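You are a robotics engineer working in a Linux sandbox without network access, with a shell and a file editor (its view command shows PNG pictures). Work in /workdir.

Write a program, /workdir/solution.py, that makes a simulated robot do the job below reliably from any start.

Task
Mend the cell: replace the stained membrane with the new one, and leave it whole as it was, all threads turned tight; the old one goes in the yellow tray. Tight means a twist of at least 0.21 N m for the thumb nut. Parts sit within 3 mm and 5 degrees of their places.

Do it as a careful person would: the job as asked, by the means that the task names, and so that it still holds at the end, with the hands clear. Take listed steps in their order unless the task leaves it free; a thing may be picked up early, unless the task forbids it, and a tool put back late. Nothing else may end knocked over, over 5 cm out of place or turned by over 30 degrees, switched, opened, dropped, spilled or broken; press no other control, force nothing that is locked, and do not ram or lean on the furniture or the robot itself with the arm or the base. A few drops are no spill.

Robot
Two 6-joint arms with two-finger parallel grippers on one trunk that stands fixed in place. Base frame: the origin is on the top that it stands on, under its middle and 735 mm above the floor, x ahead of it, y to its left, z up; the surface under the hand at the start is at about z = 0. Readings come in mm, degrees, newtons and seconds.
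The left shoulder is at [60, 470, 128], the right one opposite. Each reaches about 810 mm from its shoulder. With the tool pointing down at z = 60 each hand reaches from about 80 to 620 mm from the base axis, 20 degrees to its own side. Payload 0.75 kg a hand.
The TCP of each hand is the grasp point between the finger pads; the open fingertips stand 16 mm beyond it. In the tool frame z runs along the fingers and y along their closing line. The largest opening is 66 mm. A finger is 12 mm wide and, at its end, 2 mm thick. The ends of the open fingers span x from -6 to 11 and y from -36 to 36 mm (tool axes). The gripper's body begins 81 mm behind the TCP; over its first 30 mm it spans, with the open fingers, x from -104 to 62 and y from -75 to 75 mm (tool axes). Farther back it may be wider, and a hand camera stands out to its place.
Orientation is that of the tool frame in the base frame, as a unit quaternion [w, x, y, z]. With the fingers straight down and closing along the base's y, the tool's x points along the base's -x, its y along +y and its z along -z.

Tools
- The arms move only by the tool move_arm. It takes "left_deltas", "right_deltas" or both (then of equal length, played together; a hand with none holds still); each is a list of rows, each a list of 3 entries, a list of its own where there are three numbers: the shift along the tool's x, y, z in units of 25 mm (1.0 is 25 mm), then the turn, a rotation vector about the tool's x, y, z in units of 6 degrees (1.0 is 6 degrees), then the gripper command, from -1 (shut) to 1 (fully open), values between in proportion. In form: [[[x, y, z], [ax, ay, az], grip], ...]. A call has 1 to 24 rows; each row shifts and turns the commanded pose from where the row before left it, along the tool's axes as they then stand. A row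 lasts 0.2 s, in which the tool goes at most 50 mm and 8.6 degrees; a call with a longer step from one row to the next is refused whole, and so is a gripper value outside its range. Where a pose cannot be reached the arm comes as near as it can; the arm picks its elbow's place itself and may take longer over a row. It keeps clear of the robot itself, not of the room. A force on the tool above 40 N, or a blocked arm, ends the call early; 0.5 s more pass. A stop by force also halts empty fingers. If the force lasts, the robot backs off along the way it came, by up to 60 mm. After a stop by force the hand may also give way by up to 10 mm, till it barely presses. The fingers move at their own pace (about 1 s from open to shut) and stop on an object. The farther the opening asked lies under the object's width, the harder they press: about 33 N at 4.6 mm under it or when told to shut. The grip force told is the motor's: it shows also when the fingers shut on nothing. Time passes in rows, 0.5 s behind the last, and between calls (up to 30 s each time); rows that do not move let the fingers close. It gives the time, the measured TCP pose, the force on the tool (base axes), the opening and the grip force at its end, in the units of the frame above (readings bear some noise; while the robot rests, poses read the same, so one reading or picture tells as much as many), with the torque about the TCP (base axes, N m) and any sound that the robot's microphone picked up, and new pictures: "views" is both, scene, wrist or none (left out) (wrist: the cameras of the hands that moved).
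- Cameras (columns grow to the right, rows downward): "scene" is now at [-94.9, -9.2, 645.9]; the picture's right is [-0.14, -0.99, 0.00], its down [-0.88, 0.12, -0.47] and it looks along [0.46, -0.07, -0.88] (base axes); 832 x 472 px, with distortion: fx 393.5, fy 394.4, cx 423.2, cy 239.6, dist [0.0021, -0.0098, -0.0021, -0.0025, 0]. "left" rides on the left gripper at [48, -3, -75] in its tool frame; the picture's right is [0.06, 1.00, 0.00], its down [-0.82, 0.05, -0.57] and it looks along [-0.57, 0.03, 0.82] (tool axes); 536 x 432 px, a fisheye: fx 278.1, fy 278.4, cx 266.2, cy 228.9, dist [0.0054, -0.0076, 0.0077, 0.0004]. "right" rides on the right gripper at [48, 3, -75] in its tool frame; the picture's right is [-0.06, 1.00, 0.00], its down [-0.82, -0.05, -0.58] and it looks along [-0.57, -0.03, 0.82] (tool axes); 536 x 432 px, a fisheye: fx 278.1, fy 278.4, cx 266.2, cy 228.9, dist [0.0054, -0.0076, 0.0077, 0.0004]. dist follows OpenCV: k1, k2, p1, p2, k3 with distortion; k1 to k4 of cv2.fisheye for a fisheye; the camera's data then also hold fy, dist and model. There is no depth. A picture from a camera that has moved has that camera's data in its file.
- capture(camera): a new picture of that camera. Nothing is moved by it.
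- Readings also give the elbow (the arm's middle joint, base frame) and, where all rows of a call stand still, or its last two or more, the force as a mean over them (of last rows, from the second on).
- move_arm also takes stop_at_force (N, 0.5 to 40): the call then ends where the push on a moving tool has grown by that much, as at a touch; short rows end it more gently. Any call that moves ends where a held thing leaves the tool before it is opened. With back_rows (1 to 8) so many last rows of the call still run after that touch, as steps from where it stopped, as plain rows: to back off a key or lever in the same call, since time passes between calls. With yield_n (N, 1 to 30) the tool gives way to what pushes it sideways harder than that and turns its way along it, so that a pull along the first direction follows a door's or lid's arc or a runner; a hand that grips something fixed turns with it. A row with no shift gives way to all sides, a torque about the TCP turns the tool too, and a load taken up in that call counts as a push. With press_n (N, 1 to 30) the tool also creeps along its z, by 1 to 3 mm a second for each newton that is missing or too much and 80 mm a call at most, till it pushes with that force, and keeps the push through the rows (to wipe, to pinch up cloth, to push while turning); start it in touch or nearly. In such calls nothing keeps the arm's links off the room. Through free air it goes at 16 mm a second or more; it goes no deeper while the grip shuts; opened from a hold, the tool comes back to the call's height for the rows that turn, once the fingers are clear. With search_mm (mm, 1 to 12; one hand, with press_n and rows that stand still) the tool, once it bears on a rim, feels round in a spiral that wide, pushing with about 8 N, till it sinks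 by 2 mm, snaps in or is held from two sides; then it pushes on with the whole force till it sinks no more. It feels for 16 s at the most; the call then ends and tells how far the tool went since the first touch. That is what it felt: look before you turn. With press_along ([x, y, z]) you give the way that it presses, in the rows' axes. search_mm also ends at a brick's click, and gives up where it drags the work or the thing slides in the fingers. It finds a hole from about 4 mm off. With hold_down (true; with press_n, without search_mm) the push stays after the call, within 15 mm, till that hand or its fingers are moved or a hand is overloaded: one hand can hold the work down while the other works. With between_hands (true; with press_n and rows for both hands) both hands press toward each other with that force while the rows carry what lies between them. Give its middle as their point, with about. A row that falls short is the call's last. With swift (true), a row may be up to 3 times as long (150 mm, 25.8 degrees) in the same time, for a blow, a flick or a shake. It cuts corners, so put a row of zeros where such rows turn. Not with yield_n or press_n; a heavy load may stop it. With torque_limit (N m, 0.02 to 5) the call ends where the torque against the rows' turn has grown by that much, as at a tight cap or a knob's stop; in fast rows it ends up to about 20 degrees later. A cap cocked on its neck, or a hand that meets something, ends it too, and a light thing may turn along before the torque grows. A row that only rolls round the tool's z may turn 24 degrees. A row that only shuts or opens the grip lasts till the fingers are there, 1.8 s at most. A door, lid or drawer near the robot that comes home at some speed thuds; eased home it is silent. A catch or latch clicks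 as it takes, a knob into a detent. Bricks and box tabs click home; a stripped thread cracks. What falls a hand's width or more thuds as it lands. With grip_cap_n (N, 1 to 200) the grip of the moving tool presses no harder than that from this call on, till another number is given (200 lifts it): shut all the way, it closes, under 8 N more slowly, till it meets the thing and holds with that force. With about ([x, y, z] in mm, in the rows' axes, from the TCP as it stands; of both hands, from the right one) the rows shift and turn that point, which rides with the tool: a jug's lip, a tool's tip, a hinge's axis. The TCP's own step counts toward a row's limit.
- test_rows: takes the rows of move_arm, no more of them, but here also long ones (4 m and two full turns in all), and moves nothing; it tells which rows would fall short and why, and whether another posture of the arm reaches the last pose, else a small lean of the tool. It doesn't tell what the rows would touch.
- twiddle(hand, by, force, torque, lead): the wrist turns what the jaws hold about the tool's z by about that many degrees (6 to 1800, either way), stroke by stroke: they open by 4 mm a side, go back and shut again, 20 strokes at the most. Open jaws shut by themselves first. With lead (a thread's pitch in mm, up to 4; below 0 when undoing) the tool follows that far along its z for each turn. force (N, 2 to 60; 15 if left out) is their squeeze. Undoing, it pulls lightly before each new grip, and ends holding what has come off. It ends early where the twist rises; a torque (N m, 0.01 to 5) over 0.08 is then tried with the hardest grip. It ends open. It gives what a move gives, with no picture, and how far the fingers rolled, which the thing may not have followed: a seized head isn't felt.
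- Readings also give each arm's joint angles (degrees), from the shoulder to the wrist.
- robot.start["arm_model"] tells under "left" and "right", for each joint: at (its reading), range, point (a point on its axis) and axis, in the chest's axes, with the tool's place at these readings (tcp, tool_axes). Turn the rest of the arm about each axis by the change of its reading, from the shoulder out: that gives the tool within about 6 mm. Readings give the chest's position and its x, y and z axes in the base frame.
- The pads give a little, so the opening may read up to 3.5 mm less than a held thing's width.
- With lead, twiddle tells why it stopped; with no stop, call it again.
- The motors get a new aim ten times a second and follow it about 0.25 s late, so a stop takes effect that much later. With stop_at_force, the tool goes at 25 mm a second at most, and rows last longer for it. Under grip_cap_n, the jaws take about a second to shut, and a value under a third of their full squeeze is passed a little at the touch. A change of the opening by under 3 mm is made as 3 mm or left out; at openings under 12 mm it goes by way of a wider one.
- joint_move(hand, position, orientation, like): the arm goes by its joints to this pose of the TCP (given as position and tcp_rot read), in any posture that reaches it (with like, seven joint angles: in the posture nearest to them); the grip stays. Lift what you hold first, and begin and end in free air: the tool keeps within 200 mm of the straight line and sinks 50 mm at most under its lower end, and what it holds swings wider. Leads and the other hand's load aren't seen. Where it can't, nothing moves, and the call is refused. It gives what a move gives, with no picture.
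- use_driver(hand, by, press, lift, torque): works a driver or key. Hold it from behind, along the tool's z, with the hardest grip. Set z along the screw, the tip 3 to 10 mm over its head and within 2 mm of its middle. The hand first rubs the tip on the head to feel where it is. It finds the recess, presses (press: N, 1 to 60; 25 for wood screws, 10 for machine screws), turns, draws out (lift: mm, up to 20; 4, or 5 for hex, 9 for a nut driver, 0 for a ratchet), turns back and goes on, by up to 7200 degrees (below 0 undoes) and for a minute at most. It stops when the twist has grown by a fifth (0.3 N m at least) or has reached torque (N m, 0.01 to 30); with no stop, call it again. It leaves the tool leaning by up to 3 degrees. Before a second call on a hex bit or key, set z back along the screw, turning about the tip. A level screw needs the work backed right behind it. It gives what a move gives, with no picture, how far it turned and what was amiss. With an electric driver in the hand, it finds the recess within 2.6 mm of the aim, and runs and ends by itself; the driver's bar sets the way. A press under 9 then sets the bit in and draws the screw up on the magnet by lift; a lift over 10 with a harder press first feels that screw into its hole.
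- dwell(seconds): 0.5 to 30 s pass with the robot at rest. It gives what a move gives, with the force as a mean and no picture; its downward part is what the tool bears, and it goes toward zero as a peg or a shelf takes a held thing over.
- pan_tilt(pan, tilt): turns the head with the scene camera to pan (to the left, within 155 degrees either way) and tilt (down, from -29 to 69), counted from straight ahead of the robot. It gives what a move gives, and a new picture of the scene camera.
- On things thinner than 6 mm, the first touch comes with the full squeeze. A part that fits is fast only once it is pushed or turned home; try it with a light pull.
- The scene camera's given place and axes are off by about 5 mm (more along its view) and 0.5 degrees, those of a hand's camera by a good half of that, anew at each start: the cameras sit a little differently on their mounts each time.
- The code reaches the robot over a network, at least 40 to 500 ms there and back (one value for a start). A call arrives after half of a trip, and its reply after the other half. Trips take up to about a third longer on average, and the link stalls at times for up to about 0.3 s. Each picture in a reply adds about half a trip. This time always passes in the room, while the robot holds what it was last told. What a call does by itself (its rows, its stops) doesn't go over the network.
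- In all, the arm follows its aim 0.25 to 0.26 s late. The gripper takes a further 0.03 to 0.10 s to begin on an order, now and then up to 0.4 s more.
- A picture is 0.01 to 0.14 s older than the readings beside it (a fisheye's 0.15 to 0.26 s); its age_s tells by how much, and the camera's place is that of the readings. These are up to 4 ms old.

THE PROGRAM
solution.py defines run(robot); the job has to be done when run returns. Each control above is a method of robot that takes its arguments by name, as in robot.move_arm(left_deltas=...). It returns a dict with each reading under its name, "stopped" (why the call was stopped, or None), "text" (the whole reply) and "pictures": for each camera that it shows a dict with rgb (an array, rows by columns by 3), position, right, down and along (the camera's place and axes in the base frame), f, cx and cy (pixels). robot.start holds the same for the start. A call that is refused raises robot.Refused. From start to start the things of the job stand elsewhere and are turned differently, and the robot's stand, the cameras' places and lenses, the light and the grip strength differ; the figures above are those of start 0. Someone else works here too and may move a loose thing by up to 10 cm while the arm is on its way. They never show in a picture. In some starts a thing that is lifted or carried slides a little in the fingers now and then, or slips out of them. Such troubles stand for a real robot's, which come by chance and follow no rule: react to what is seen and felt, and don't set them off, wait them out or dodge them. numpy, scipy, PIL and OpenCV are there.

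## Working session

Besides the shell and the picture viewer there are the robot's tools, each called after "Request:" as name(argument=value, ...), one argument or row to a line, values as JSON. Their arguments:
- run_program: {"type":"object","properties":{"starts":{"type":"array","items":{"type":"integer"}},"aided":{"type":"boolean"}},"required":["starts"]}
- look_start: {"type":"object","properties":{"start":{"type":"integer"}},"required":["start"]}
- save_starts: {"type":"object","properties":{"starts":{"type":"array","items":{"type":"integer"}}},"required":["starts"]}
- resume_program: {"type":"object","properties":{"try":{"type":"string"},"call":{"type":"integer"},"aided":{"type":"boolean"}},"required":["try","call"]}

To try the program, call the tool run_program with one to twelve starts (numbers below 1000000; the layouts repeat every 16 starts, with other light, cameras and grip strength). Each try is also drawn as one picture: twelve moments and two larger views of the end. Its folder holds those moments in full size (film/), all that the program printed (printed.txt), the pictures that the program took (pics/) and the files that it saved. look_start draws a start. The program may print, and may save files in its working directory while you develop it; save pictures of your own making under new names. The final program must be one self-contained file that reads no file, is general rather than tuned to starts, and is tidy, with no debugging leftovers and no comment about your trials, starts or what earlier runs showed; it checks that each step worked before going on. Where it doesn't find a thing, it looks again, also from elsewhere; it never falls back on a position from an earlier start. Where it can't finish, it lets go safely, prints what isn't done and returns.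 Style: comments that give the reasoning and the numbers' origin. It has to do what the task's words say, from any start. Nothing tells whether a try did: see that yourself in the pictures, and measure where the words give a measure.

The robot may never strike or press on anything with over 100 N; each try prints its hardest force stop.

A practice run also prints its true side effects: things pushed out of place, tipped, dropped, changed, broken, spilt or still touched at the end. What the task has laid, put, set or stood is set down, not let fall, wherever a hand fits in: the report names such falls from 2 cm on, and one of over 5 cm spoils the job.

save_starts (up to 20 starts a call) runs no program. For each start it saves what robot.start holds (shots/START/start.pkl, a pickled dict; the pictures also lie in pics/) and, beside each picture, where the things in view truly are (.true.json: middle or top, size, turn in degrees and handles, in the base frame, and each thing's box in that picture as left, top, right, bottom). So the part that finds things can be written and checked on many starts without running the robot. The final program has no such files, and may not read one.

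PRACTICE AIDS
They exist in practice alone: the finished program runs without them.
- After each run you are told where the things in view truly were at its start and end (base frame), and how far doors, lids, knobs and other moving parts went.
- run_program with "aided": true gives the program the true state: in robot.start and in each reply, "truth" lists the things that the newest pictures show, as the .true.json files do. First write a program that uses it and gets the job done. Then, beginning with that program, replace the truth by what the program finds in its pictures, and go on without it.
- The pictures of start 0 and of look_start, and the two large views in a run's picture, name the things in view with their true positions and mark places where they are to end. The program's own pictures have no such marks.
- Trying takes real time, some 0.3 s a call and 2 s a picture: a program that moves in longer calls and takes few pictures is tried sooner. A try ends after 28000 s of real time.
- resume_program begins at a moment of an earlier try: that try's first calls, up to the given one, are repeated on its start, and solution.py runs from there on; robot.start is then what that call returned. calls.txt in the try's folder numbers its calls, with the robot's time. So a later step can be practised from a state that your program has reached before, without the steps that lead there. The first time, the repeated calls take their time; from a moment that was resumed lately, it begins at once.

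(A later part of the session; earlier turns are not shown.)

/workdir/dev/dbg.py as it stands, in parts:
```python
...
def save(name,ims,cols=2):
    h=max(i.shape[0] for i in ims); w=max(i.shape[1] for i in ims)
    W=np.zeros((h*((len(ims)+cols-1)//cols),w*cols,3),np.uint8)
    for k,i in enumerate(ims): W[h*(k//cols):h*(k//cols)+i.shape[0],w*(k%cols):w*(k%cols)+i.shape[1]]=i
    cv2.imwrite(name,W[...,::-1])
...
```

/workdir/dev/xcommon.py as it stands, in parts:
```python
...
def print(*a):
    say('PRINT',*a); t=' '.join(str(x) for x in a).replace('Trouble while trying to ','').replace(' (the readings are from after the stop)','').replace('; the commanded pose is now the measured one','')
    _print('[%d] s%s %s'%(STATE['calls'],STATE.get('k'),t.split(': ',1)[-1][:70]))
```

Request:
run_program(
  starts=[2044,2045,2046,2047,2048,2049,2050,2051,2052,2053,2054,2055],
)

```text
start 2044: the program ran to its end; ended at 1390 s after 631 calls; force stops 0; side effects: none; picture: runs/058_start2044/film.png
truly, at the start (base frame, mm): new membrane middle [113.0, 222.0, 21.0], turned -122.0 degrees; seal frame middle [310.0, 85.0, 51.0], turned -90.0 degrees; feed spacer middle [310.0, 85.0, 57.0], turned -90.0 degrees; cover block middle [310.0, 85.0, 69.0], turned -90.0 degrees; clamp plate middle [310.0, 85.0, 81.0], turned -90.0 degrees; thumb nut middle [310.0, 137.0, 93.0], turned -90.0 degrees; thumb nut middle [310.0, 33.0, 93.0], turned -90.0 degrees; stained membrane middle [310.0, 85.0, 45.0], turned -90.0 degrees; yellow tray inside top [230.0, -150.0, 4.0], turned -90.0 degrees; cell leaflet middle [529.0, 86.0, 133.0], turned -90.0 degrees; tray middle [230.0, -150.0, 14.0], turned -90.0 degrees; membrane rest middle [113.0, 222.0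, 9.0], turned -122.0 degrees; box leaflet middle [620.0, 412.0, 133.0], turned -180.0 degrees; brown sample box right front ear middle [456.0, 565.0, 2.0], turned to -0.0 degrees (shut 90.0, open 0.0); model leaflet middle [620.0, -241.0, 133.0], turned 0.0 degrees; oxygen stem middle [255.0, -450.0, 53.0], turned 90.0 degrees
truly, at the end (base frame, mm): new membrane middle [310.0, 86.0, 45.0], turned -90.0 degrees; seal frame middle [310.0, 86.0, 51.0], turned -90.0 degrees; feed spacer middle [310.0, 86.0, 57.0], turned -90.0 degrees; cover block middle [309.0, 86.0, 69.0], turned -90.0 degrees; clamp plate middle [310.0, 84.0, 81.0], turned -90.0 degrees; thumb nut middle [310.0, 137.0, 93.0], turned 174.0 degrees; thumb nut middle [310.0, 33.0, 93.0], turned -177.0 degrees; stained membrane middle [229.0, -140.0, 7.0], turned -91.0 degrees; yellow tray inside top [230.0, -150.0, 4.0], turned -90.0 degrees; oxygen stem middle [255.0, -450.0, 53.0], turned 90.0 degrees; oxygen stem middle [319.0, -450.0, 53.0], turned 90.0 degrees; oxygen stem middle [382.0, -450.0, 53.0], turned 90.0 degrees; spacer tube middle [252.0, -530.0, 44.0], turned 0.0 degrees; membrane rest middle [113.0, 222.0, 9.0], turned -122.0 degrees; spacer tube middle [301.0, -530.0, 44.0], turned 0.0 degrees; tray middle [230.0, -150.0, 14.0], turned -90.0 degrees
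truly, parts that move: brown sample box right front ear turns from 90 (shut) to 0 (open) degrees: -0 at the start, -0 to -0 on the way, -0 at the end
The cell is mended.

start 2045: the program ran to its end; ended at 1349 s after 609 calls; force stops 0; side effects: none; picture: runs/058_start2045/film.png
truly, at the start (base frame, mm): new membrane middle [295.0, 264.0, 21.0], turned -80.0 degrees; seal frame middle [310.0, -15.0, 51.0], turned -90.0 degrees; feed spacer middle [310.0, -15.0, 57.0], turned -90.0 degrees; cover block middle [310.0, -15.0, 69.0], turned -90.0 degrees; clamp plate middle [310.0, -15.0, 81.0], turned -90.0 degrees; thumb nut middle [310.0, 37.0, 93.0], turned -90.0 degrees; thumb nut middle [310.0, -67.0, 93.0], turned -90.0 degrees; stained membrane middle [310.0, -15.0, 45.0], turned -90.0 degrees; yellow tray inside top [230.0, -250.0, 4.0], turned -90.0 degrees; cell leaflet middle [504.0, -15.0, 133.0], turned -90.0 degrees; membrane rest middle [295.0, 264.0, 9.0], turned -80.0 degrees; tray middle [230.0, -250.0, 14.0], turned -90.0 degrees; box leaflet middle [620.0, 311.0, 133.0], turned -180.0 degrees; brown sample box right front ear middle [456.0, 464.0, 2.0], turned to -0.0 degrees (shut 90.0, open 0.0)
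truly, at the end (base frame, mm): new membrane middle [310.0, -15.0, 45.0], turned -90.0 degrees; seal frame middle [309.0, -15.0, 51.0], turned -90.0 degrees; feed spacer middle [310.0, -14.0, 57.0], turned -90.0 degrees; cover block middle [310.0, -15.0, 69.0], turned -90.0 degrees; clamp plate middle [310.0, -16.0, 81.0], turned -90.0 degrees; thumb nut middle [310.0, 37.0, 93.0], turned -174.0 degrees; thumb nut middle [310.0, -67.0, 93.0], turned -108.0 degrees; stained membrane middle [231.0, -243.0, 7.0], turned -91.0 degrees; yellow tray inside top [230.0, -250.0, 4.0], turned -90.0 degrees; tray middle [230.0, -250.0, 14.0], turned -90.0 degrees; membrane rest middle [295.0, 264.0, 9.0], turned -80.0 degrees; oxygen stem middle [255.0, -550.0, 53.0], turned 90.0 degrees; oxygen stem middle [318.0, -550.0, 53.0], turned 90.0 degrees; desiccant pot middle [300.0, 520.0, 10.0], turned 175.0 degrees; oxygen stem middle [382.0, -550.0, 53.0], turned 90.0 degrees; spacer tube middle [252.0, -630.0, 44.0], turned 0.0 degrees
truly, parts that move: brown sample box right front ear turns from 90 (shut) to 0 (open) degrees: -0 at the start, -0 to -0 on the way, -0 at the end; brown sample box inner wall turns from 90 (shut) to 0 (open) degrees: 0 at the start, 0 to 0 on the way, 0 at the end
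The cell is mended.

start 2046: the program ran to its end; ended at 1573 s after 688 calls; force stops 0; side effects: none; picture: runs/058_start2046/film.png
truly, at the start (base frame, mm): new membrane middle [237.0, 323.0, 21.0], turned -117.0 degrees; seal frame middle [310.0, 35.0, 51.0], turned -90.0 degrees; feed spacer middle [310.0, 35.0, 57.0], turned -90.0 degrees; cover block middle [310.0, 35.0, 69.0], turned -90.0 degrees; clamp plate middle [310.0, 35.0, 81.0], turned -90.0 degrees; thumb nut middle [310.0, 87.0, 93.0], turned -90.0 degrees; thumb nut middle [310.0, -17.0, 93.0], turned -90.0 degrees; stained membrane middle [310.0, 35.0, 45.0], turned -90.0 degrees; yellow tray inside top [230.0, -200.0, 4.0], turned -90.0 degrees; cell leaflet middle [491.0, 37.0, 133.0], turned -91.0 degrees; tray middle [230.0, -200.0, 14.0], turned -90.0 degrees; membrane rest middle [237.0, 323.0, 9.0], turned -117.0 degrees; model leaflet middle [620.0, -291.0, 133.0], turned 0.0 degrees; box leaflet middle [620.0, 362.0, 133.0], turned -180.0 degrees; oxygen stem middle [319.0, -500.0, 53.0], turned 90.0 degrees; oxygen stem middle [382.0, -500.0, 53.0], turned 90.0 degrees
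truly, at the end (base frame, mm): new membrane middle [310.0, 35.0, 45.0], turned -90.0 degrees; seal frame middle [310.0, 35.0, 51.0], turned -90.0 degrees; feed spacer middle [311.0, 35.0, 57.0], turned -90.0 degrees; cover block middle [311.0, 34.0, 69.0], turned -90.0 degrees; clamp plate middle [310.0, 35.0, 81.0], turned -90.0 degrees; thumb nut middle [310.0, 87.0, 93.0], turned 178.0 degrees; thumb nut middle [310.0, -17.0, 93.0], turned -127.0 degrees; stained membrane middle [230.0, -194.0, 7.0], turned -90.0 degrees; yellow tray inside top [230.0, -200.0, 4.0], turned -90.0 degrees; oxygen stem middle [255.0, -500.0, 53.0], turned 90.0 degrees; membrane rest middle [237.0, 323.0, 9.0], turned -117.0 degrees; oxygen stem middle [319.0, -500.0, 53.0], turned 90.0 degrees; tray middle [230.0, -200.0, 14.0], turned -90.0 degrees; oxygen stem middle [382.0, -500.0, 53.0], turned 90.0 degrees; spacer tube middle [252.0, -580.0, 44.0], turned 0.0 degrees; spacer tube middle [301.0, -580.0, 44.0], turned 0.0 degrees
truly, parts that move: brown sample box right front ear turns from 90 (shut) to 0 (open) degrees: -0 at the start, -0 to -0 on the way, -0 at the end; brown sample box inner wall turns from 90 (shut) to 0 (open) degrees: 0 at the start, 0 to 0 on the way, 0 at the end
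Trouble while trying to put on the feed spacer: stopped in row 9 (left hand): the held thing left the tool; the commanded pose is now the measured one.
The cell is mended.

start 2047: the program ran to its end; ended at 1659 s after 635 calls; force stops 0; side effects: none; picture: runs/058_start2047/film.png
truly, at the start (base frame, mm): new membrane middle [109.0, 206.0, 21.0], turned -75.0 degrees; seal frame middle [310.0, 85.0, 51.0], turned -90.0 degrees; feed spacer middle [310.0, 85.0, 57.0], turned -90.0 degrees; cover block middle [310.0, 85.0, 69.0], turned -90.0 degrees; clamp plate middle [310.0, 85.0, 81.0], turned -90.0 degrees; thumb nut middle [310.0, 137.0, 93.0], turned -90.0 degrees; thumb nut middle [310.0, 33.0, 93.0], turned -90.0 degrees; stained membrane middle [310.0, 85.0, 45.0], turned -90.0 degrees; yellow tray inside top [230.0, -150.0, 4.0], turned -90.0 degrees; cell leaflet middle [490.0, 88.0, 133.0], turned -91.0 degrees; tray middle [230.0, -150.0, 14.0], turned -90.0 degrees; membrane rest middle [109.0, 206.0, 9.0], turned -75.0 degrees; box leaflet middle [620.0, 411.0, 133.0], turned -180.0 degrees; model leaflet middle [620.0, -241.0, 133.0], turned 0.0 degrees
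truly, at the end (base frame, mm): new membrane middle [310.0, 85.0, 45.0], turned -90.0 degrees; seal frame middle [309.0, 86.0, 51.0], turned -90.0 degrees; feed spacer middle [309.0, 86.0, 57.0], turned -90.0 degrees; cover block middle [310.0, 86.0, 69.0], turned -90.0 degrees; clamp plate middle [310.0, 84.0, 81.0], turned -90.0 degrees; thumb nut middle [310.0, 137.0, 93.0], turned 175.0 degrees; thumb nut middle [310.0, 33.0, 93.0], turned -179.0 degrees; stained membrane middle [227.0, -143.0, 7.0], turned -90.0 degrees; yellow tray inside top [226.0, -150.0, 4.0], turned -90.0 degrees; oxygen stem middle [255.0, -450.0, 53.0], turned 90.0 degrees; oxygen stem middle [318.0, -450.0, 53.0], turned 90.0 degrees; oxygen stem middle [382.0, -450.0, 53.0], turned 90.0 degrees; spacer tube middle [252.0, -530.0, 44.0], turned 0.0 degrees; membrane rest middle [109.0, 206.0, 9.0], turned -75.0 degrees; tray middle [226.0, -150.0, 14.0], turned -90.0 degrees; spacer tube middle [301.0, -530.0, 44.0], turned 0.0 degrees
truly, parts that move: brown sample box right front ear turns from 90 (shut) to 0 (open) degrees: -0 at the start, -0 to -0 on the way, -0 at the end
The cell is mended.

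start 2048: the program ran to its end; ended at 1486 s after 633 calls; force stops 0; side effects: none; picture: runs/058_start2048/film.png
truly, at the start (base frame, mm): new membrane middle [153.0, 152.0, 21.0], turned -56.0 degrees; seal frame middle [310.0, -65.0, 51.0], turned -90.0 degrees; feed spacer middle [310.0, -65.0, 57.0], turned -90.0 degrees; cover block middle [310.0, -65.0, 69.0], turned -90.0 degrees; clamp plate middle [310.0, -65.0, 81.0], turned -90.0 degrees; thumb nut middle [310.0, -13.0, 93.0], turned -90.0 degrees; thumb nut middle [310.0, -117.0, 93.0], turned -90.0 degrees; stained membrane middle [310.0, -65.0, 45.0], turned -90.0 degrees; yellow tray inside top [230.0, -300.0, 4.0], turned -90.0 degrees; cell leaflet middle [488.0, -63.0, 133.0], turned -89.0 degrees; tray middle [230.0, -300.0, 14.0], turned -90.0 degrees; membrane rest middle [153.0, 152.0, 9.0], turned -56.0 degrees; model leaflet middle [620.0, -391.0, 133.0], turned 0.0 degrees; box leaflet middle [620.0, 261.0, 133.0], turned -180.0 degrees; oxygen stem middle [382.0, -600.0, 53.0], turned 90.0 degrees; oxygen stem middle [318.0, -600.0, 53.0], turned 90.0 degrees
truly, at the end (base frame, mm): new membrane middle [311.0, -64.0, 45.0], turned -90.0 degrees; seal frame middle [309.0, -66.0, 51.0], turned -90.0 degrees; feed spacer middle [310.0, -65.0, 57.0], turned -90.0 degrees; cover block middle [310.0, -65.0, 69.0], turned -90.0 degrees; clamp plate middle [310.0, -65.0, 81.0], turned -90.0 degrees; thumb nut middle [310.0, -13.0, 93.0], turned -114.0 degrees; thumb nut middle [310.0, -117.0, 93.0], turned -122.0 degrees; stained membrane middle [228.0, -294.0, 7.0], turned -90.0 degrees; yellow tray inside top [226.0, -300.0, 4.0], turned -90.0 degrees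; tray middle [226.0, -300.0, 14.0], turned -90.0 degrees; desiccant pot middle [300.0, 470.0, 10.0], turned 175.0 degrees; membrane rest middle [153.0, 152.0, 9.0], turned -56.0 degrees; oxygen stem middle [255.0, -600.0, 53.0], turned 90.0 degrees; oxygen stem middle [318.0, -600.0, 53.0], turned 90.0 degrees; oxygen stem middle [382.0, -600.0, 53.0], turned 90.0 degrees; powder tin middle [300.0, 590.0, 10.0], turned -170.0 degrees
truly, parts that move: brown sample box right front ear turns from 90 (shut) to 0 (open) degrees: -0 at the start, -0 to -0 on the way, -0 at the end; brown sample box inner wall turns from 90 (shut) to 0 (open) degrees: 0 at the start, 0 to 0 on the way, 0 at the end
Trouble while trying to put on the clamp plate: stopped in row 7 (right hand): the held thing left the tool; the commanded pose is now the measured one.
The cell is mended.

start 2049: the program ran to its end; ended at 1410 s after 613 calls; force stops 0; side effects: none; picture: runs/058_start2049/film.png
truly, at the start (base frame, mm): new membrane middle [93.0, 150.0, 21.0], turned -86.0 degrees; seal frame middle [260.0, 35.0, 51.0], turned -90.0 degrees; feed spacer middle [260.0, 35.0, 57.0], turned -90.0 degrees; cover block middle [260.0, 35.0, 69.0], turned -90.0 degrees; clamp plate middle [260.0, 35.0, 81.0], turned -90.0 degrees; thumb nut middle [260.0, 87.0, 93.0], turned -90.0 degrees; thumb nut middle [260.0, -17.0, 93.0], turned -90.0 degrees; stained membrane middle [260.0, 35.0, 45.0], turned -90.0 degrees; yellow tray inside top [180.0, -200.0, 4.0], turned -90.0 degrees; cell leaflet middle [454.0, 35.0, 133.0], turned -90.0 degrees; tray middle [180.0, -200.0, 14.0], turned -90.0 degrees; membrane rest middle [93.0, 150.0, 9.0], turned -86.0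 degrees; model leaflet middle [570.0, -291.0, 133.0], turned 0.0 degrees; box leaflet middle [570.0, 361.0, 133.0], turned -180.0 degrees; oxygen stem middle [332.0, -500.0, 53.0], turned 90.0 degrees; oxygen stem middle [268.0, -500.0, 53.0], turned 90.0 degrees
truly, at the end (base frame, mm): new membrane middle [260.0, 36.0, 45.0], turned -90.0 degrees; seal frame middle [259.0, 36.0, 51.0], turned -90.0 degrees; feed spacer middle [259.0, 35.0, 57.0], turned -90.0 degrees; cover block middle [260.0, 35.0, 69.0], turned -90.0 degrees; clamp plate middle [259.0, 35.0, 81.0], turned -90.0 degrees; thumb nut middle [260.0, 87.0, 93.0], turned 168.0 degrees; thumb nut middle [260.0, -17.0, 93.0], turned -134.0 degrees; stained membrane middle [177.0, -192.0, 7.0], turned -90.0 degrees; yellow tray inside top [175.0, -199.0, 4.0], turned -90.0 degrees; oxygen stem middle [205.0, -500.0, 53.0], turned 90.0 degrees; oxygen stem middle [268.0, -500.0, 53.0], turned 90.0 degrees; oxygen stem middle [332.0, -500.0, 53.0], turned 90.0 degrees; tray middle [175.0, -199.0, 14.0], turned -90.0 degrees; oxygen stem middle [395.0, -500.0, 53.0], turned 90.0 degrees; spacer tube middle [202.0, -580.0, 44.0], turned 0.0 degrees; membrane rest middle [94.0, 150.0, 9.0], turned -86.0 degrees
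truly, parts that move: brown sample box right front ear turns from 90 (shut) to 0 (open) degrees: -0 at the start, -0 to -0 on the way, -0 at the end; brown sample box inner wall turns from 90 (shut) to 0 (open) degrees: 0 at the start, 0 to 0 on the way, 0 at the end
The cell is mended.

start 2050: the program ran to its end; ended at 1458 s after 600 calls; force stops 0; side effects: none; picture: runs/058_start2050/film.png
truly, at the start (base frame, mm): new membrane middle [132.0, 50.0, 21.0], turned -59.0 degrees; seal frame middle [310.0, -65.0, 51.0], turned -90.0 degrees; feed spacer middle [310.0, -65.0, 57.0], turned -90.0 degrees; cover block middle [310.0, -65.0, 69.0], turned -90.0 degrees; clamp plate middle [310.0, -65.0, 81.0], turned -90.0 degrees; thumb nut middle [310.0, -13.0, 93.0], turned -90.0 degrees; thumb nut middle [310.0, -117.0, 93.0], turned -90.0 degrees; stained membrane middle [310.0, -65.0, 45.0], turned -90.0 degrees; yellow tray inside top [230.0, -300.0, 4.0], turned -90.0 degrees; brown sample box inner wall middle [403.0, 520.0, 2.0], turned to 0.0 degrees (shut 90.0, open 0.0); brown sample box wall top middle [430.0, 520.0, 2.0], turned to -0.0 degrees (shut 90.0, open 0.0); desiccant pot middle [300.0, 470.0, 10.0], turned 175.0 degrees; brown sample box front wall middle [458.0, 520.0, 2.0], turned to -0.0 degrees (shut 90.0, open 0.0); brown sample box right front ear middle [456.0, 414.0, 2.0], turned to -0.0 degrees (shut 90.0, open 0.0); tray middle [230.0, -300.0, 14.0], turned -90.0 degrees; powder tin middle [300.0, 590.0, 10.0], turned -170.0 degrees
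truly, at the end (base frame, mm): new membrane middle [310.0, -64.0, 45.0], turned -90.0 degrees; seal frame middle [310.0, -64.0, 51.0], turned -90.0 degrees; feed spacer middle [310.0, -65.0, 57.0], turned -90.0 degrees; cover block middle [310.0, -65.0, 69.0], turned -90.0 degrees; clamp plate middle [310.0, -66.0, 81.0], turned -90.0 degrees; thumb nut middle [310.0, -13.0, 93.0], turned -124.0 degrees; thumb nut middle [310.0, -117.0, 93.0], turned -127.0 degrees; stained membrane middle [232.0, -294.0, 7.0], turned -90.0 degrees; yellow tray inside top [230.0, -299.0, 4.0], turned -90.0 degrees; tray middle [230.0, -299.0, 14.0], turned -90.0 degrees; desiccant pot middle [300.0, 470.0, 10.0], turned 175.0 degrees; oxygen stem middle [255.0, -600.0, 53.0], turned 90.0 degrees; oxygen stem middle [318.0, -600.0, 53.0], turned 90.0 degrees; brown sample box right front ear middle [456.0, 414.0, 2.0], turned to -0.0 degrees (shut 90.0, open 0.0); powder tin middle [300.0, 590.0, 10.0], turned -170.0 degrees; oxygen stem middle [382.0, -600.0, 53.0], turned 90.0 degrees
truly, parts that move: brown sample box inner wall turns from 90 (shut) to 0 (open) degrees: 0 at the start, 0 to 0 on the way, 0 at the end; brown sample box wall top turns from 90 (shut) to 0 (open) degrees: -0 at the start, -0 to -0 on the way, -0 at the end; brown sample box front wall turns from 90 (shut) to 0 (open) degrees: -0 at the start, -0 to -0 on the way, -0 at the end; brown sample box right front ear turns from 90 (shut) to 0 (open) degrees: -0 at the start, -0 to -0 on the way, -0 at the end
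The cell is mended.

start 2051: the program ran to its end; ended at 1568 s after 631 calls; force stops 0; side effects: none; picture: runs/058_start2051/film.png
truly, at the start (base frame, mm): new membrane middle [215.0, 335.0, 21.0], turned -109.0 degrees; seal frame middle [260.0, 85.0, 51.0], turned -90.0 degrees; feed spacer middle [260.0, 85.0, 57.0], turned -90.0 degrees; cover block middle [260.0, 85.0, 69.0], turned -90.0 degrees; clamp plate middle [260.0, 85.0, 81.0], turned -90.0 degrees; thumb nut middle [260.0, 137.0, 93.0], turned -90.0 degrees; thumb nut middle [260.0, 33.0, 93.0], turned -90.0 degrees; stained membrane middle [260.0, 85.0, 45.0], turned -90.0 degrees; yellow tray inside top [180.0, -150.0, 4.0], turned -90.0 degrees; oxygen stem middle [332.0, -450.0, 53.0], turned 90.0 degrees; oxygen stem middle [268.0, -450.0, 53.0], turned 90.0 degrees; oxygen stem middle [395.0, -450.0, 53.0], turned 90.0 degrees; oxygen stem middle [205.0, -450.0, 53.0], turned 90.0 degrees; titanium ball middle [300.0, -530.0, 49.0], turned 0.0 degrees; spacer tube middle [349.0, -530.0, 44.0], turned 0.0 degrees; spacer tube middle [251.0, -530.0, 44.0], turned 0.0 degrees
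truly, at the end (base frame, mm): new membrane middle [260.0, 84.0, 45.0], turned -90.0 degrees; seal frame middle [259.0, 86.0, 51.0], turned -90.0 degrees; feed spacer middle [260.0, 86.0, 57.0], turned -90.0 degrees; cover block middle [261.0, 84.0, 69.0], turned -90.0 degrees; clamp plate middle [259.0, 85.0, 81.0], turned -90.0 degrees; thumb nut middle [260.0, 137.0, 93.0], turned -174.0 degrees; thumb nut middle [260.0, 33.0, 93.0], turned 177.0 degrees; stained membrane middle [176.0, -144.0, 7.0], turned -90.0 degrees; yellow tray inside top [176.0, -149.0, 4.0], turned -90.0 degrees; oxygen stem middle [205.0, -450.0, 53.0], turned 90.0 degrees; oxygen stem middle [268.0, -450.0, 53.0], turned 90.0 degrees; membrane rest middle [215.0, 335.0, 9.0], turned -109.0 degrees; oxygen stem middle [332.0, -450.0, 53.0], turned 90.0 degrees; spacer tube middle [202.0, -530.0, 44.0], turned 0.0 degrees; oxygen stem middle [395.0, -450.0, 53.0], turned 90.0 degrees; spacer tube middle [251.0, -530.0, 44.0], turned 0.0 degrees
truly, parts that move: brown sample box right front ear turns from 90 (shut) to 0 (open) degrees: -0 at the start, -0 to -0 on the way, -0 at the end
The cell is mended.

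start 2052: the program ran to its end; ended at 1486 s after 644 calls; force stops 0; side effects: none; picture: runs/058_start2052/film.png
truly, at the start (base frame, mm): new membrane middle [223.0, 315.0, 21.0], turned -102.0 degrees; seal frame middle [310.0, 35.0, 51.0], turned -90.0 degrees; feed spacer middle [310.0, 35.0, 57.0], turned -90.0 degrees; cover block middle [310.0, 35.0, 69.0], turned -90.0 degrees; clamp plate middle [310.0, 35.0, 81.0], turned -90.0 degrees; thumb nut middle [310.0, 87.0, 93.0], turned -90.0 degrees; thumb nut middle [310.0, -17.0, 93.0], turned -90.0 degrees; stained membrane middle [310.0, 35.0, 45.0], turned -90.0 degrees; yellow tray inside top [230.0, -200.0, 4.0], turned -90.0 degrees; cell leaflet middle [504.0, 35.0, 133.0], turned -90.0 degrees; tray middle [230.0, -200.0, 14.0], turned -90.0 degrees; membrane rest middle [223.0, 315.0, 9.0], turned -102.0 degrees; model leaflet middle [620.0, -291.0, 133.0], turned 0.0 degrees; box leaflet middle [620.0, 362.0, 133.0], turned -180.0 degrees; oxygen stem middle [319.0, -500.0, 53.0], turned 90.0 degrees; oxygen stem middle [382.0, -500.0, 53.0], turned 90.0 degrees
truly, at the end (base frame, mm): new membrane middle [310.0, 36.0, 45.0], turned -90.0 degrees; seal frame middle [309.0, 36.0, 51.0], turned -90.0 degrees; feed spacer middle [310.0, 36.0, 57.0], turned -90.0 degrees; cover block middle [310.0, 35.0, 69.0], turned -90.0 degrees; clamp plate middle [310.0, 36.0, 81.0], turned -90.0 degrees; thumb nut middle [310.0, 87.0, 93.0], turned 171.0 degrees; thumb nut middle [310.0, -17.0, 93.0], turned -110.0 degrees; stained membrane middle [232.0, -194.0, 7.0], turned -90.0 degrees; yellow tray inside top [230.0, -200.0, 4.0], turned -90.0 degrees; oxygen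 stem middle [255.0, -500.0, 53.0], turned 90.0 degrees; membrane rest middle [223.0, 315.0, 9.0], turned -102.0 degrees; oxygen stem middle [319.0, -500.0, 53.0], turned 90.0 degrees; tray middle [230.0, -200.0, 14.0], turned -90.0 degrees; oxygen stem middle [382.0, -500.0, 53.0], turned 90.0 degrees; spacer tube middle [252.0, -580.0, 44.0], turned 0.0 degrees; spacer tube middle [301.0, -580.0, 44.0], turned 0.0 degrees
truly, parts that move: brown sample box right front ear turns from 90 (shut) to 0 (open) degrees: -0 at the start, -0 to -0 on the way, -0 at the end; brown sample box inner wall turns from 90 (shut) to 0 (open) degrees: 0 at the start, 0 to 0 on the way, 0 at the end
The cell is mended.

start 2053: the program ran to its end; ended at 1664 s after 661 calls; force stops 0; side effects: none; picture: runs/058_start2053/film.png
truly, at the start (base frame, mm): new membrane middle [84.0, 194.0, 21.0], turned -127.0 degrees; seal frame middle [260.0, -15.0, 51.0], turned -90.0 degrees; feed spacer middle [260.0, -15.0, 57.0], turned -90.0 degrees; cover block middle [260.0, -15.0, 69.0], turned -90.0 degrees; clamp plate middle [260.0, -15.0, 81.0], turned -90.0 degrees; thumb nut middle [260.0, 37.0, 93.0], turned -90.0 degrees; thumb nut middle [260.0, -67.0, 93.0], turned -90.0 degrees; stained membrane middle [260.0, -15.0, 45.0], turned -90.0 degrees; yellow tray inside top [180.0, -250.0, 4.0], turned -90.0 degrees; cell leaflet middle [424.0, -14.0, 133.0], turned -92.0 degrees; tray middle [180.0, -250.0, 14.0], turned -90.0 degrees; membrane rest middle [84.0, 194.0, 9.0], turned -127.0 degrees; box leaflet middle [570.0, 312.0, 133.0], turned -180.0 degrees; model leaflet middle [570.0, -341.0, 133.0], turned 0.0 degrees
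truly, at the end (base frame, mm): new membrane middle [259.0, -16.0, 45.0], turned -90.0 degrees; seal frame middle [260.0, -15.0, 51.0], turned -90.0 degrees; feed spacer middle [260.0, -16.0, 57.0], turned -90.0 degrees; cover block middle [259.0, -16.0, 69.0], turned -90.0 degrees; clamp plate middle [260.0, -15.0, 81.0], turned -90.0 degrees; thumb nut middle [260.0, 37.0, 93.0], turned -168.0 degrees; thumb nut middle [260.0, -67.0, 93.0], turned -135.0 degrees; stained membrane middle [175.0, -248.0, 7.0], turned -91.0 degrees; yellow tray inside top [175.0, -250.0, 4.0], turned -90.0 degrees; tray middle [175.0, -250.0, 14.0], turned -90.0 degrees; oxygen stem middle [205.0, -550.0, 53.0], turned 90.0 degrees; oxygen stem middle [269.0, -550.0, 53.0], turned 90.0 degrees; membrane rest middle [84.0, 194.0, 9.0], turned -127.0 degrees; oxygen stem middle [332.0, -550.0, 53.0], turned 90.0 degrees; desiccant pot middle [250.0, 520.0, 10.0], turned 175.0 degrees; oxygen stem middle [395.0, -550.0, 53.0], turned 90.0 degrees
truly, parts that move: brown sample box right front ear turns from 90 (shut) to 0 (open) degrees: -0 at the start, -0 to -0 on the way, -0 at the end; brown sample box inner wall turns from 90 (shut) to 0 (open) degrees: 0 at the start, 0 to 0 on the way, 0 at the end; brown sample box wall top turns from 90 (shut) to 0 (open) degrees: -0 at the start, -0 to -0 on the way, -0 at the end
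Trouble while trying to take off the clamp plate: stopped in row 9 (right hand): the held thing left the tool; the commanded pose is now the measured one.
Trouble while trying to put on the feed spacer: stopped in row 15 (right hand): the held thing left the tool; the commanded pose is now the measured one.
The cell is mended.

start 2054: the program ran to its end; ended at 1526 s after 654 calls; force stops 0; side effects: none; picture: runs/058_start2054/film.png
truly, at the start (base frame, mm): new membrane middle [246.0, 262.0, 21.0], turned -94.0 degrees; seal frame middle [310.0, 35.0, 51.0], turned -90.0 degrees; feed spacer middle [310.0, 35.0, 57.0], turned -90.0 degrees; cover block middle [310.0, 35.0, 69.0], turned -90.0 degrees; clamp plate middle [310.0, 35.0, 81.0], turned -90.0 degrees; thumb nut middle [310.0, 87.0, 93.0], turned -90.0 degrees; thumb nut middle [310.0, -17.0, 93.0], turned -90.0 degrees; stained membrane middle [310.0, 35.0, 45.0], turned -90.0 degrees; yellow tray inside top [230.0, -200.0, 4.0], turned -90.0 degrees; cell leaflet middle [481.0, 36.0, 133.0], turned -92.0 degrees; membrane rest middle [246.0, 262.0, 9.0], turned -94.0 degrees; tray middle [230.0, -200.0, 14.0], turned -90.0 degrees; box leaflet middle [620.0, 362.0, 133.0], turned -180.0 degrees
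truly, at the end (base frame, mm): new membrane middle [310.0, 35.0, 45.0], turned -90.0 degrees; seal frame middle [311.0, 35.0, 51.0], turned -90.0 degrees; feed spacer middle [310.0, 35.0, 57.0], turned -90.0 degrees; cover block middle [310.0, 35.0, 69.0], turned -90.0 degrees; clamp plate middle [310.0, 35.0, 81.0], turned -90.0 degrees; thumb nut middle [310.0, 87.0, 93.0], turned -178.0 degrees; thumb nut middle [310.0, -17.0, 93.0], turned -158.0 degrees; stained membrane middle [230.0, -198.0, 7.0], turned -90.0 degrees; yellow tray inside top [230.0, -200.0, 4.0], turned -90.0 degrees; oxygen stem middle [255.0, -500.0, 53.0], turned 90.0 degrees; membrane rest middle [246.0, 262.0, 9.0], turned -94.0 degrees; oxygen stem middle [319.0, -500.0, 53.0], turned 90.0 degrees; tray middle [230.0, -200.0, 14.0], turned -90.0 degrees; oxygen stem middle [382.0, -500.0, 53.0], turned 90.0 degrees; spacer tube middle [252.0, -580.0, 44.0], turned 0.0 degrees; spacer tube middle [301.0, -580.0, 44.0], turned 0.0 degrees
truly, parts that move: brown sample box right front ear turns from 90 (shut) to 0 (open) degrees: -0 at the start, -0 to -0 on the way, -0 at the end; brown sample box inner wall turns from 90 (shut) to 0 (open) degrees: 0 at the start, 0 to 0 on the way, 0 at the end
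Trouble while trying to screw on the second thumb nut: the second thumb nut has been moved.
Trouble while trying to screw on the second thumb nut: the second thumb nut has been moved, and may have fallen over.
The cell is mended.

start 2055: the program ran to its end; ended at 1554 s after 655 calls; force stops 0; side effects: none; picture: runs/058_start2055/film.png
truly, at the start (base frame, mm): new membrane middle [162.0, 220.0, 21.0], turned -77.0 degrees; seal frame middle [260.0, 35.0, 51.0], turned -90.0 degrees; feed spacer middle [260.0, 35.0, 57.0], turned -90.0 degrees; cover block middle [260.0, 35.0, 69.0], turned -90.0 degrees; clamp plate middle [260.0, 35.0, 81.0], turned -90.0 degrees; thumb nut middle [260.0, 87.0, 93.0], turned -90.0 degrees; thumb nut middle [260.0, -17.0, 93.0], turned -90.0 degrees; stained membrane middle [260.0, 35.0, 45.0], turned -90.0 degrees; yellow tray inside top [180.0, -200.0, 4.0], turned -90.0 degrees; cell leaflet middle [454.0, 35.0, 133.0], turned -90.0 degrees; membrane rest middle [162.0, 220.0, 9.0], turned -77.0 degrees; tray middle [180.0, -200.0, 14.0], turned -90.0 degrees; model leaflet middle [570.0, -291.0, 133.0], turned 0.0 degrees; box leaflet middle [570.0, 362.0, 133.0], turned -180.0 degrees; oxygen stem middle [332.0, -500.0, 53.0], turned 90.0 degrees; oxygen stem middle [269.0, -500.0, 53.0], turned 90.0 degrees
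truly, at the end (base frame, mm): new membrane middle [259.0, 36.0, 45.0], turned -90.0 degrees; seal frame middle [260.0, 35.0, 51.0], turned -90.0 degrees; feed spacer middle [259.0, 35.0, 57.0], turned -90.0 degrees; cover block middle [259.0, 36.0, 69.0], turned -90.0 degrees; clamp plate middle [260.0, 35.0, 81.0], turned -90.0 degrees; thumb nut middle [260.0, 87.0, 93.0], turned 167.0 degrees; thumb nut middle [260.0, -17.0, 93.0], turned -121.0 degrees; stained membrane middle [183.0, -192.0, 7.0], turned -90.0 degrees; yellow tray inside top [180.0, -200.0, 4.0], turned -90.0 degrees; oxygen stem middle [205.0, -500.0, 53.0], turned 90.0 degrees; oxygen stem middle [269.0, -500.0, 53.0], turned 90.0 degrees; membrane rest middle [162.0, 220.0, 9.0], turned -77.0 degrees; tray middle [180.0, -200.0, 14.0], turned -90.0 degrees; oxygen stem middle [332.0, -500.0, 53.0], turned 90.0 degrees; oxygen stem middle [395.0, -500.0, 53.0], turned 90.0 degrees; spacer tube middle [202.0, -580.0, 44.0], turned 0.0 degrees
truly, parts that move: brown sample box right front ear turns from 90 (shut) to 0 (open) degrees: -0 at the start, -0 to -0 on the way, -0 at the end; brown sample box inner wall turns from 90 (shut) to 0 (open) degrees: 0 at the start, 0 to 0 on the way, 0 at the end
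Trouble while trying to tighten the first thumb nut: the first thumb nut took a twist of only 0.24 N m.
The cell is mended.
```

```bash
cd /workdir; cmp solution.py dev/solution_058.py && echo same; python3 - <<'E'
from PIL import Image
import glob
ims=[Image.open(sorted(glob.glob(f'runs/058_start{s}/film/*.png'))[-1]).convert('RGB') for s in (2053,2055)]
print([m.size for m in ims])
W=Image.new('RGB',(sum(m.width for m in ims),ims[0].height)); x=0
for m in ims: W.paste(m,(x,0)); x+=m.width
W.save('dev/m.png')
E
tail -125 runs/058_start2055/calls.txt | awk '{printf "%s%s ", ($4=="move_arm"?"":$4":"), ($2-p>0&&p?sprintf("%.1f",$2-p):""); p=$2}'
```

```text
same
[(640, 400), (640, 400)]
 1.3 9.2 1.7 3.8 1.4 8.7 1.8 3.8 1.5 7.2 1.8 3.8 1.4 8.7 1.8 3.8 1.5 9.2 5.6 1.7 3.8 1.8 1.2 1.4 1.6 5.7 0.9 3.9 capture:0.3 2.4 3.2 3.4 1.1 1.4 1.4 1.4 1.3 1.8 1.3 1.4 1.4 1.4 1.3 1.3 1.5 1.3 1.4 1.3 1.4 1.3 1.4 1.3 1.4 1.4 1.3 1.4 1.3 1.4 1.4 1.3 1.4 1.4 1.3 1.3 1.8 2.8 1.5 1.2 1.4 1.5 1.4 1.4 1.5 2.4 2.4 capture:0.2 2.5 3.1 3.2 3.2 3.2 3.1 1.2 1.4 1.3 1.4 1.3 1.4 1.3 1.4 1.3 1.6 3.3 4.3 capture:0.2 2.3 3.2 3.2 3.2 1.1 1.4 1.3 1.4 1.3 1.6 1.4 1.4 1.4 1.3 1.3 1.4 1.3 1.4 1.3 1.4 1.4 1.4 1.8 1.6 3.6 pan_tilt:1.3 5.8 capture:0.2 6.3 
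```

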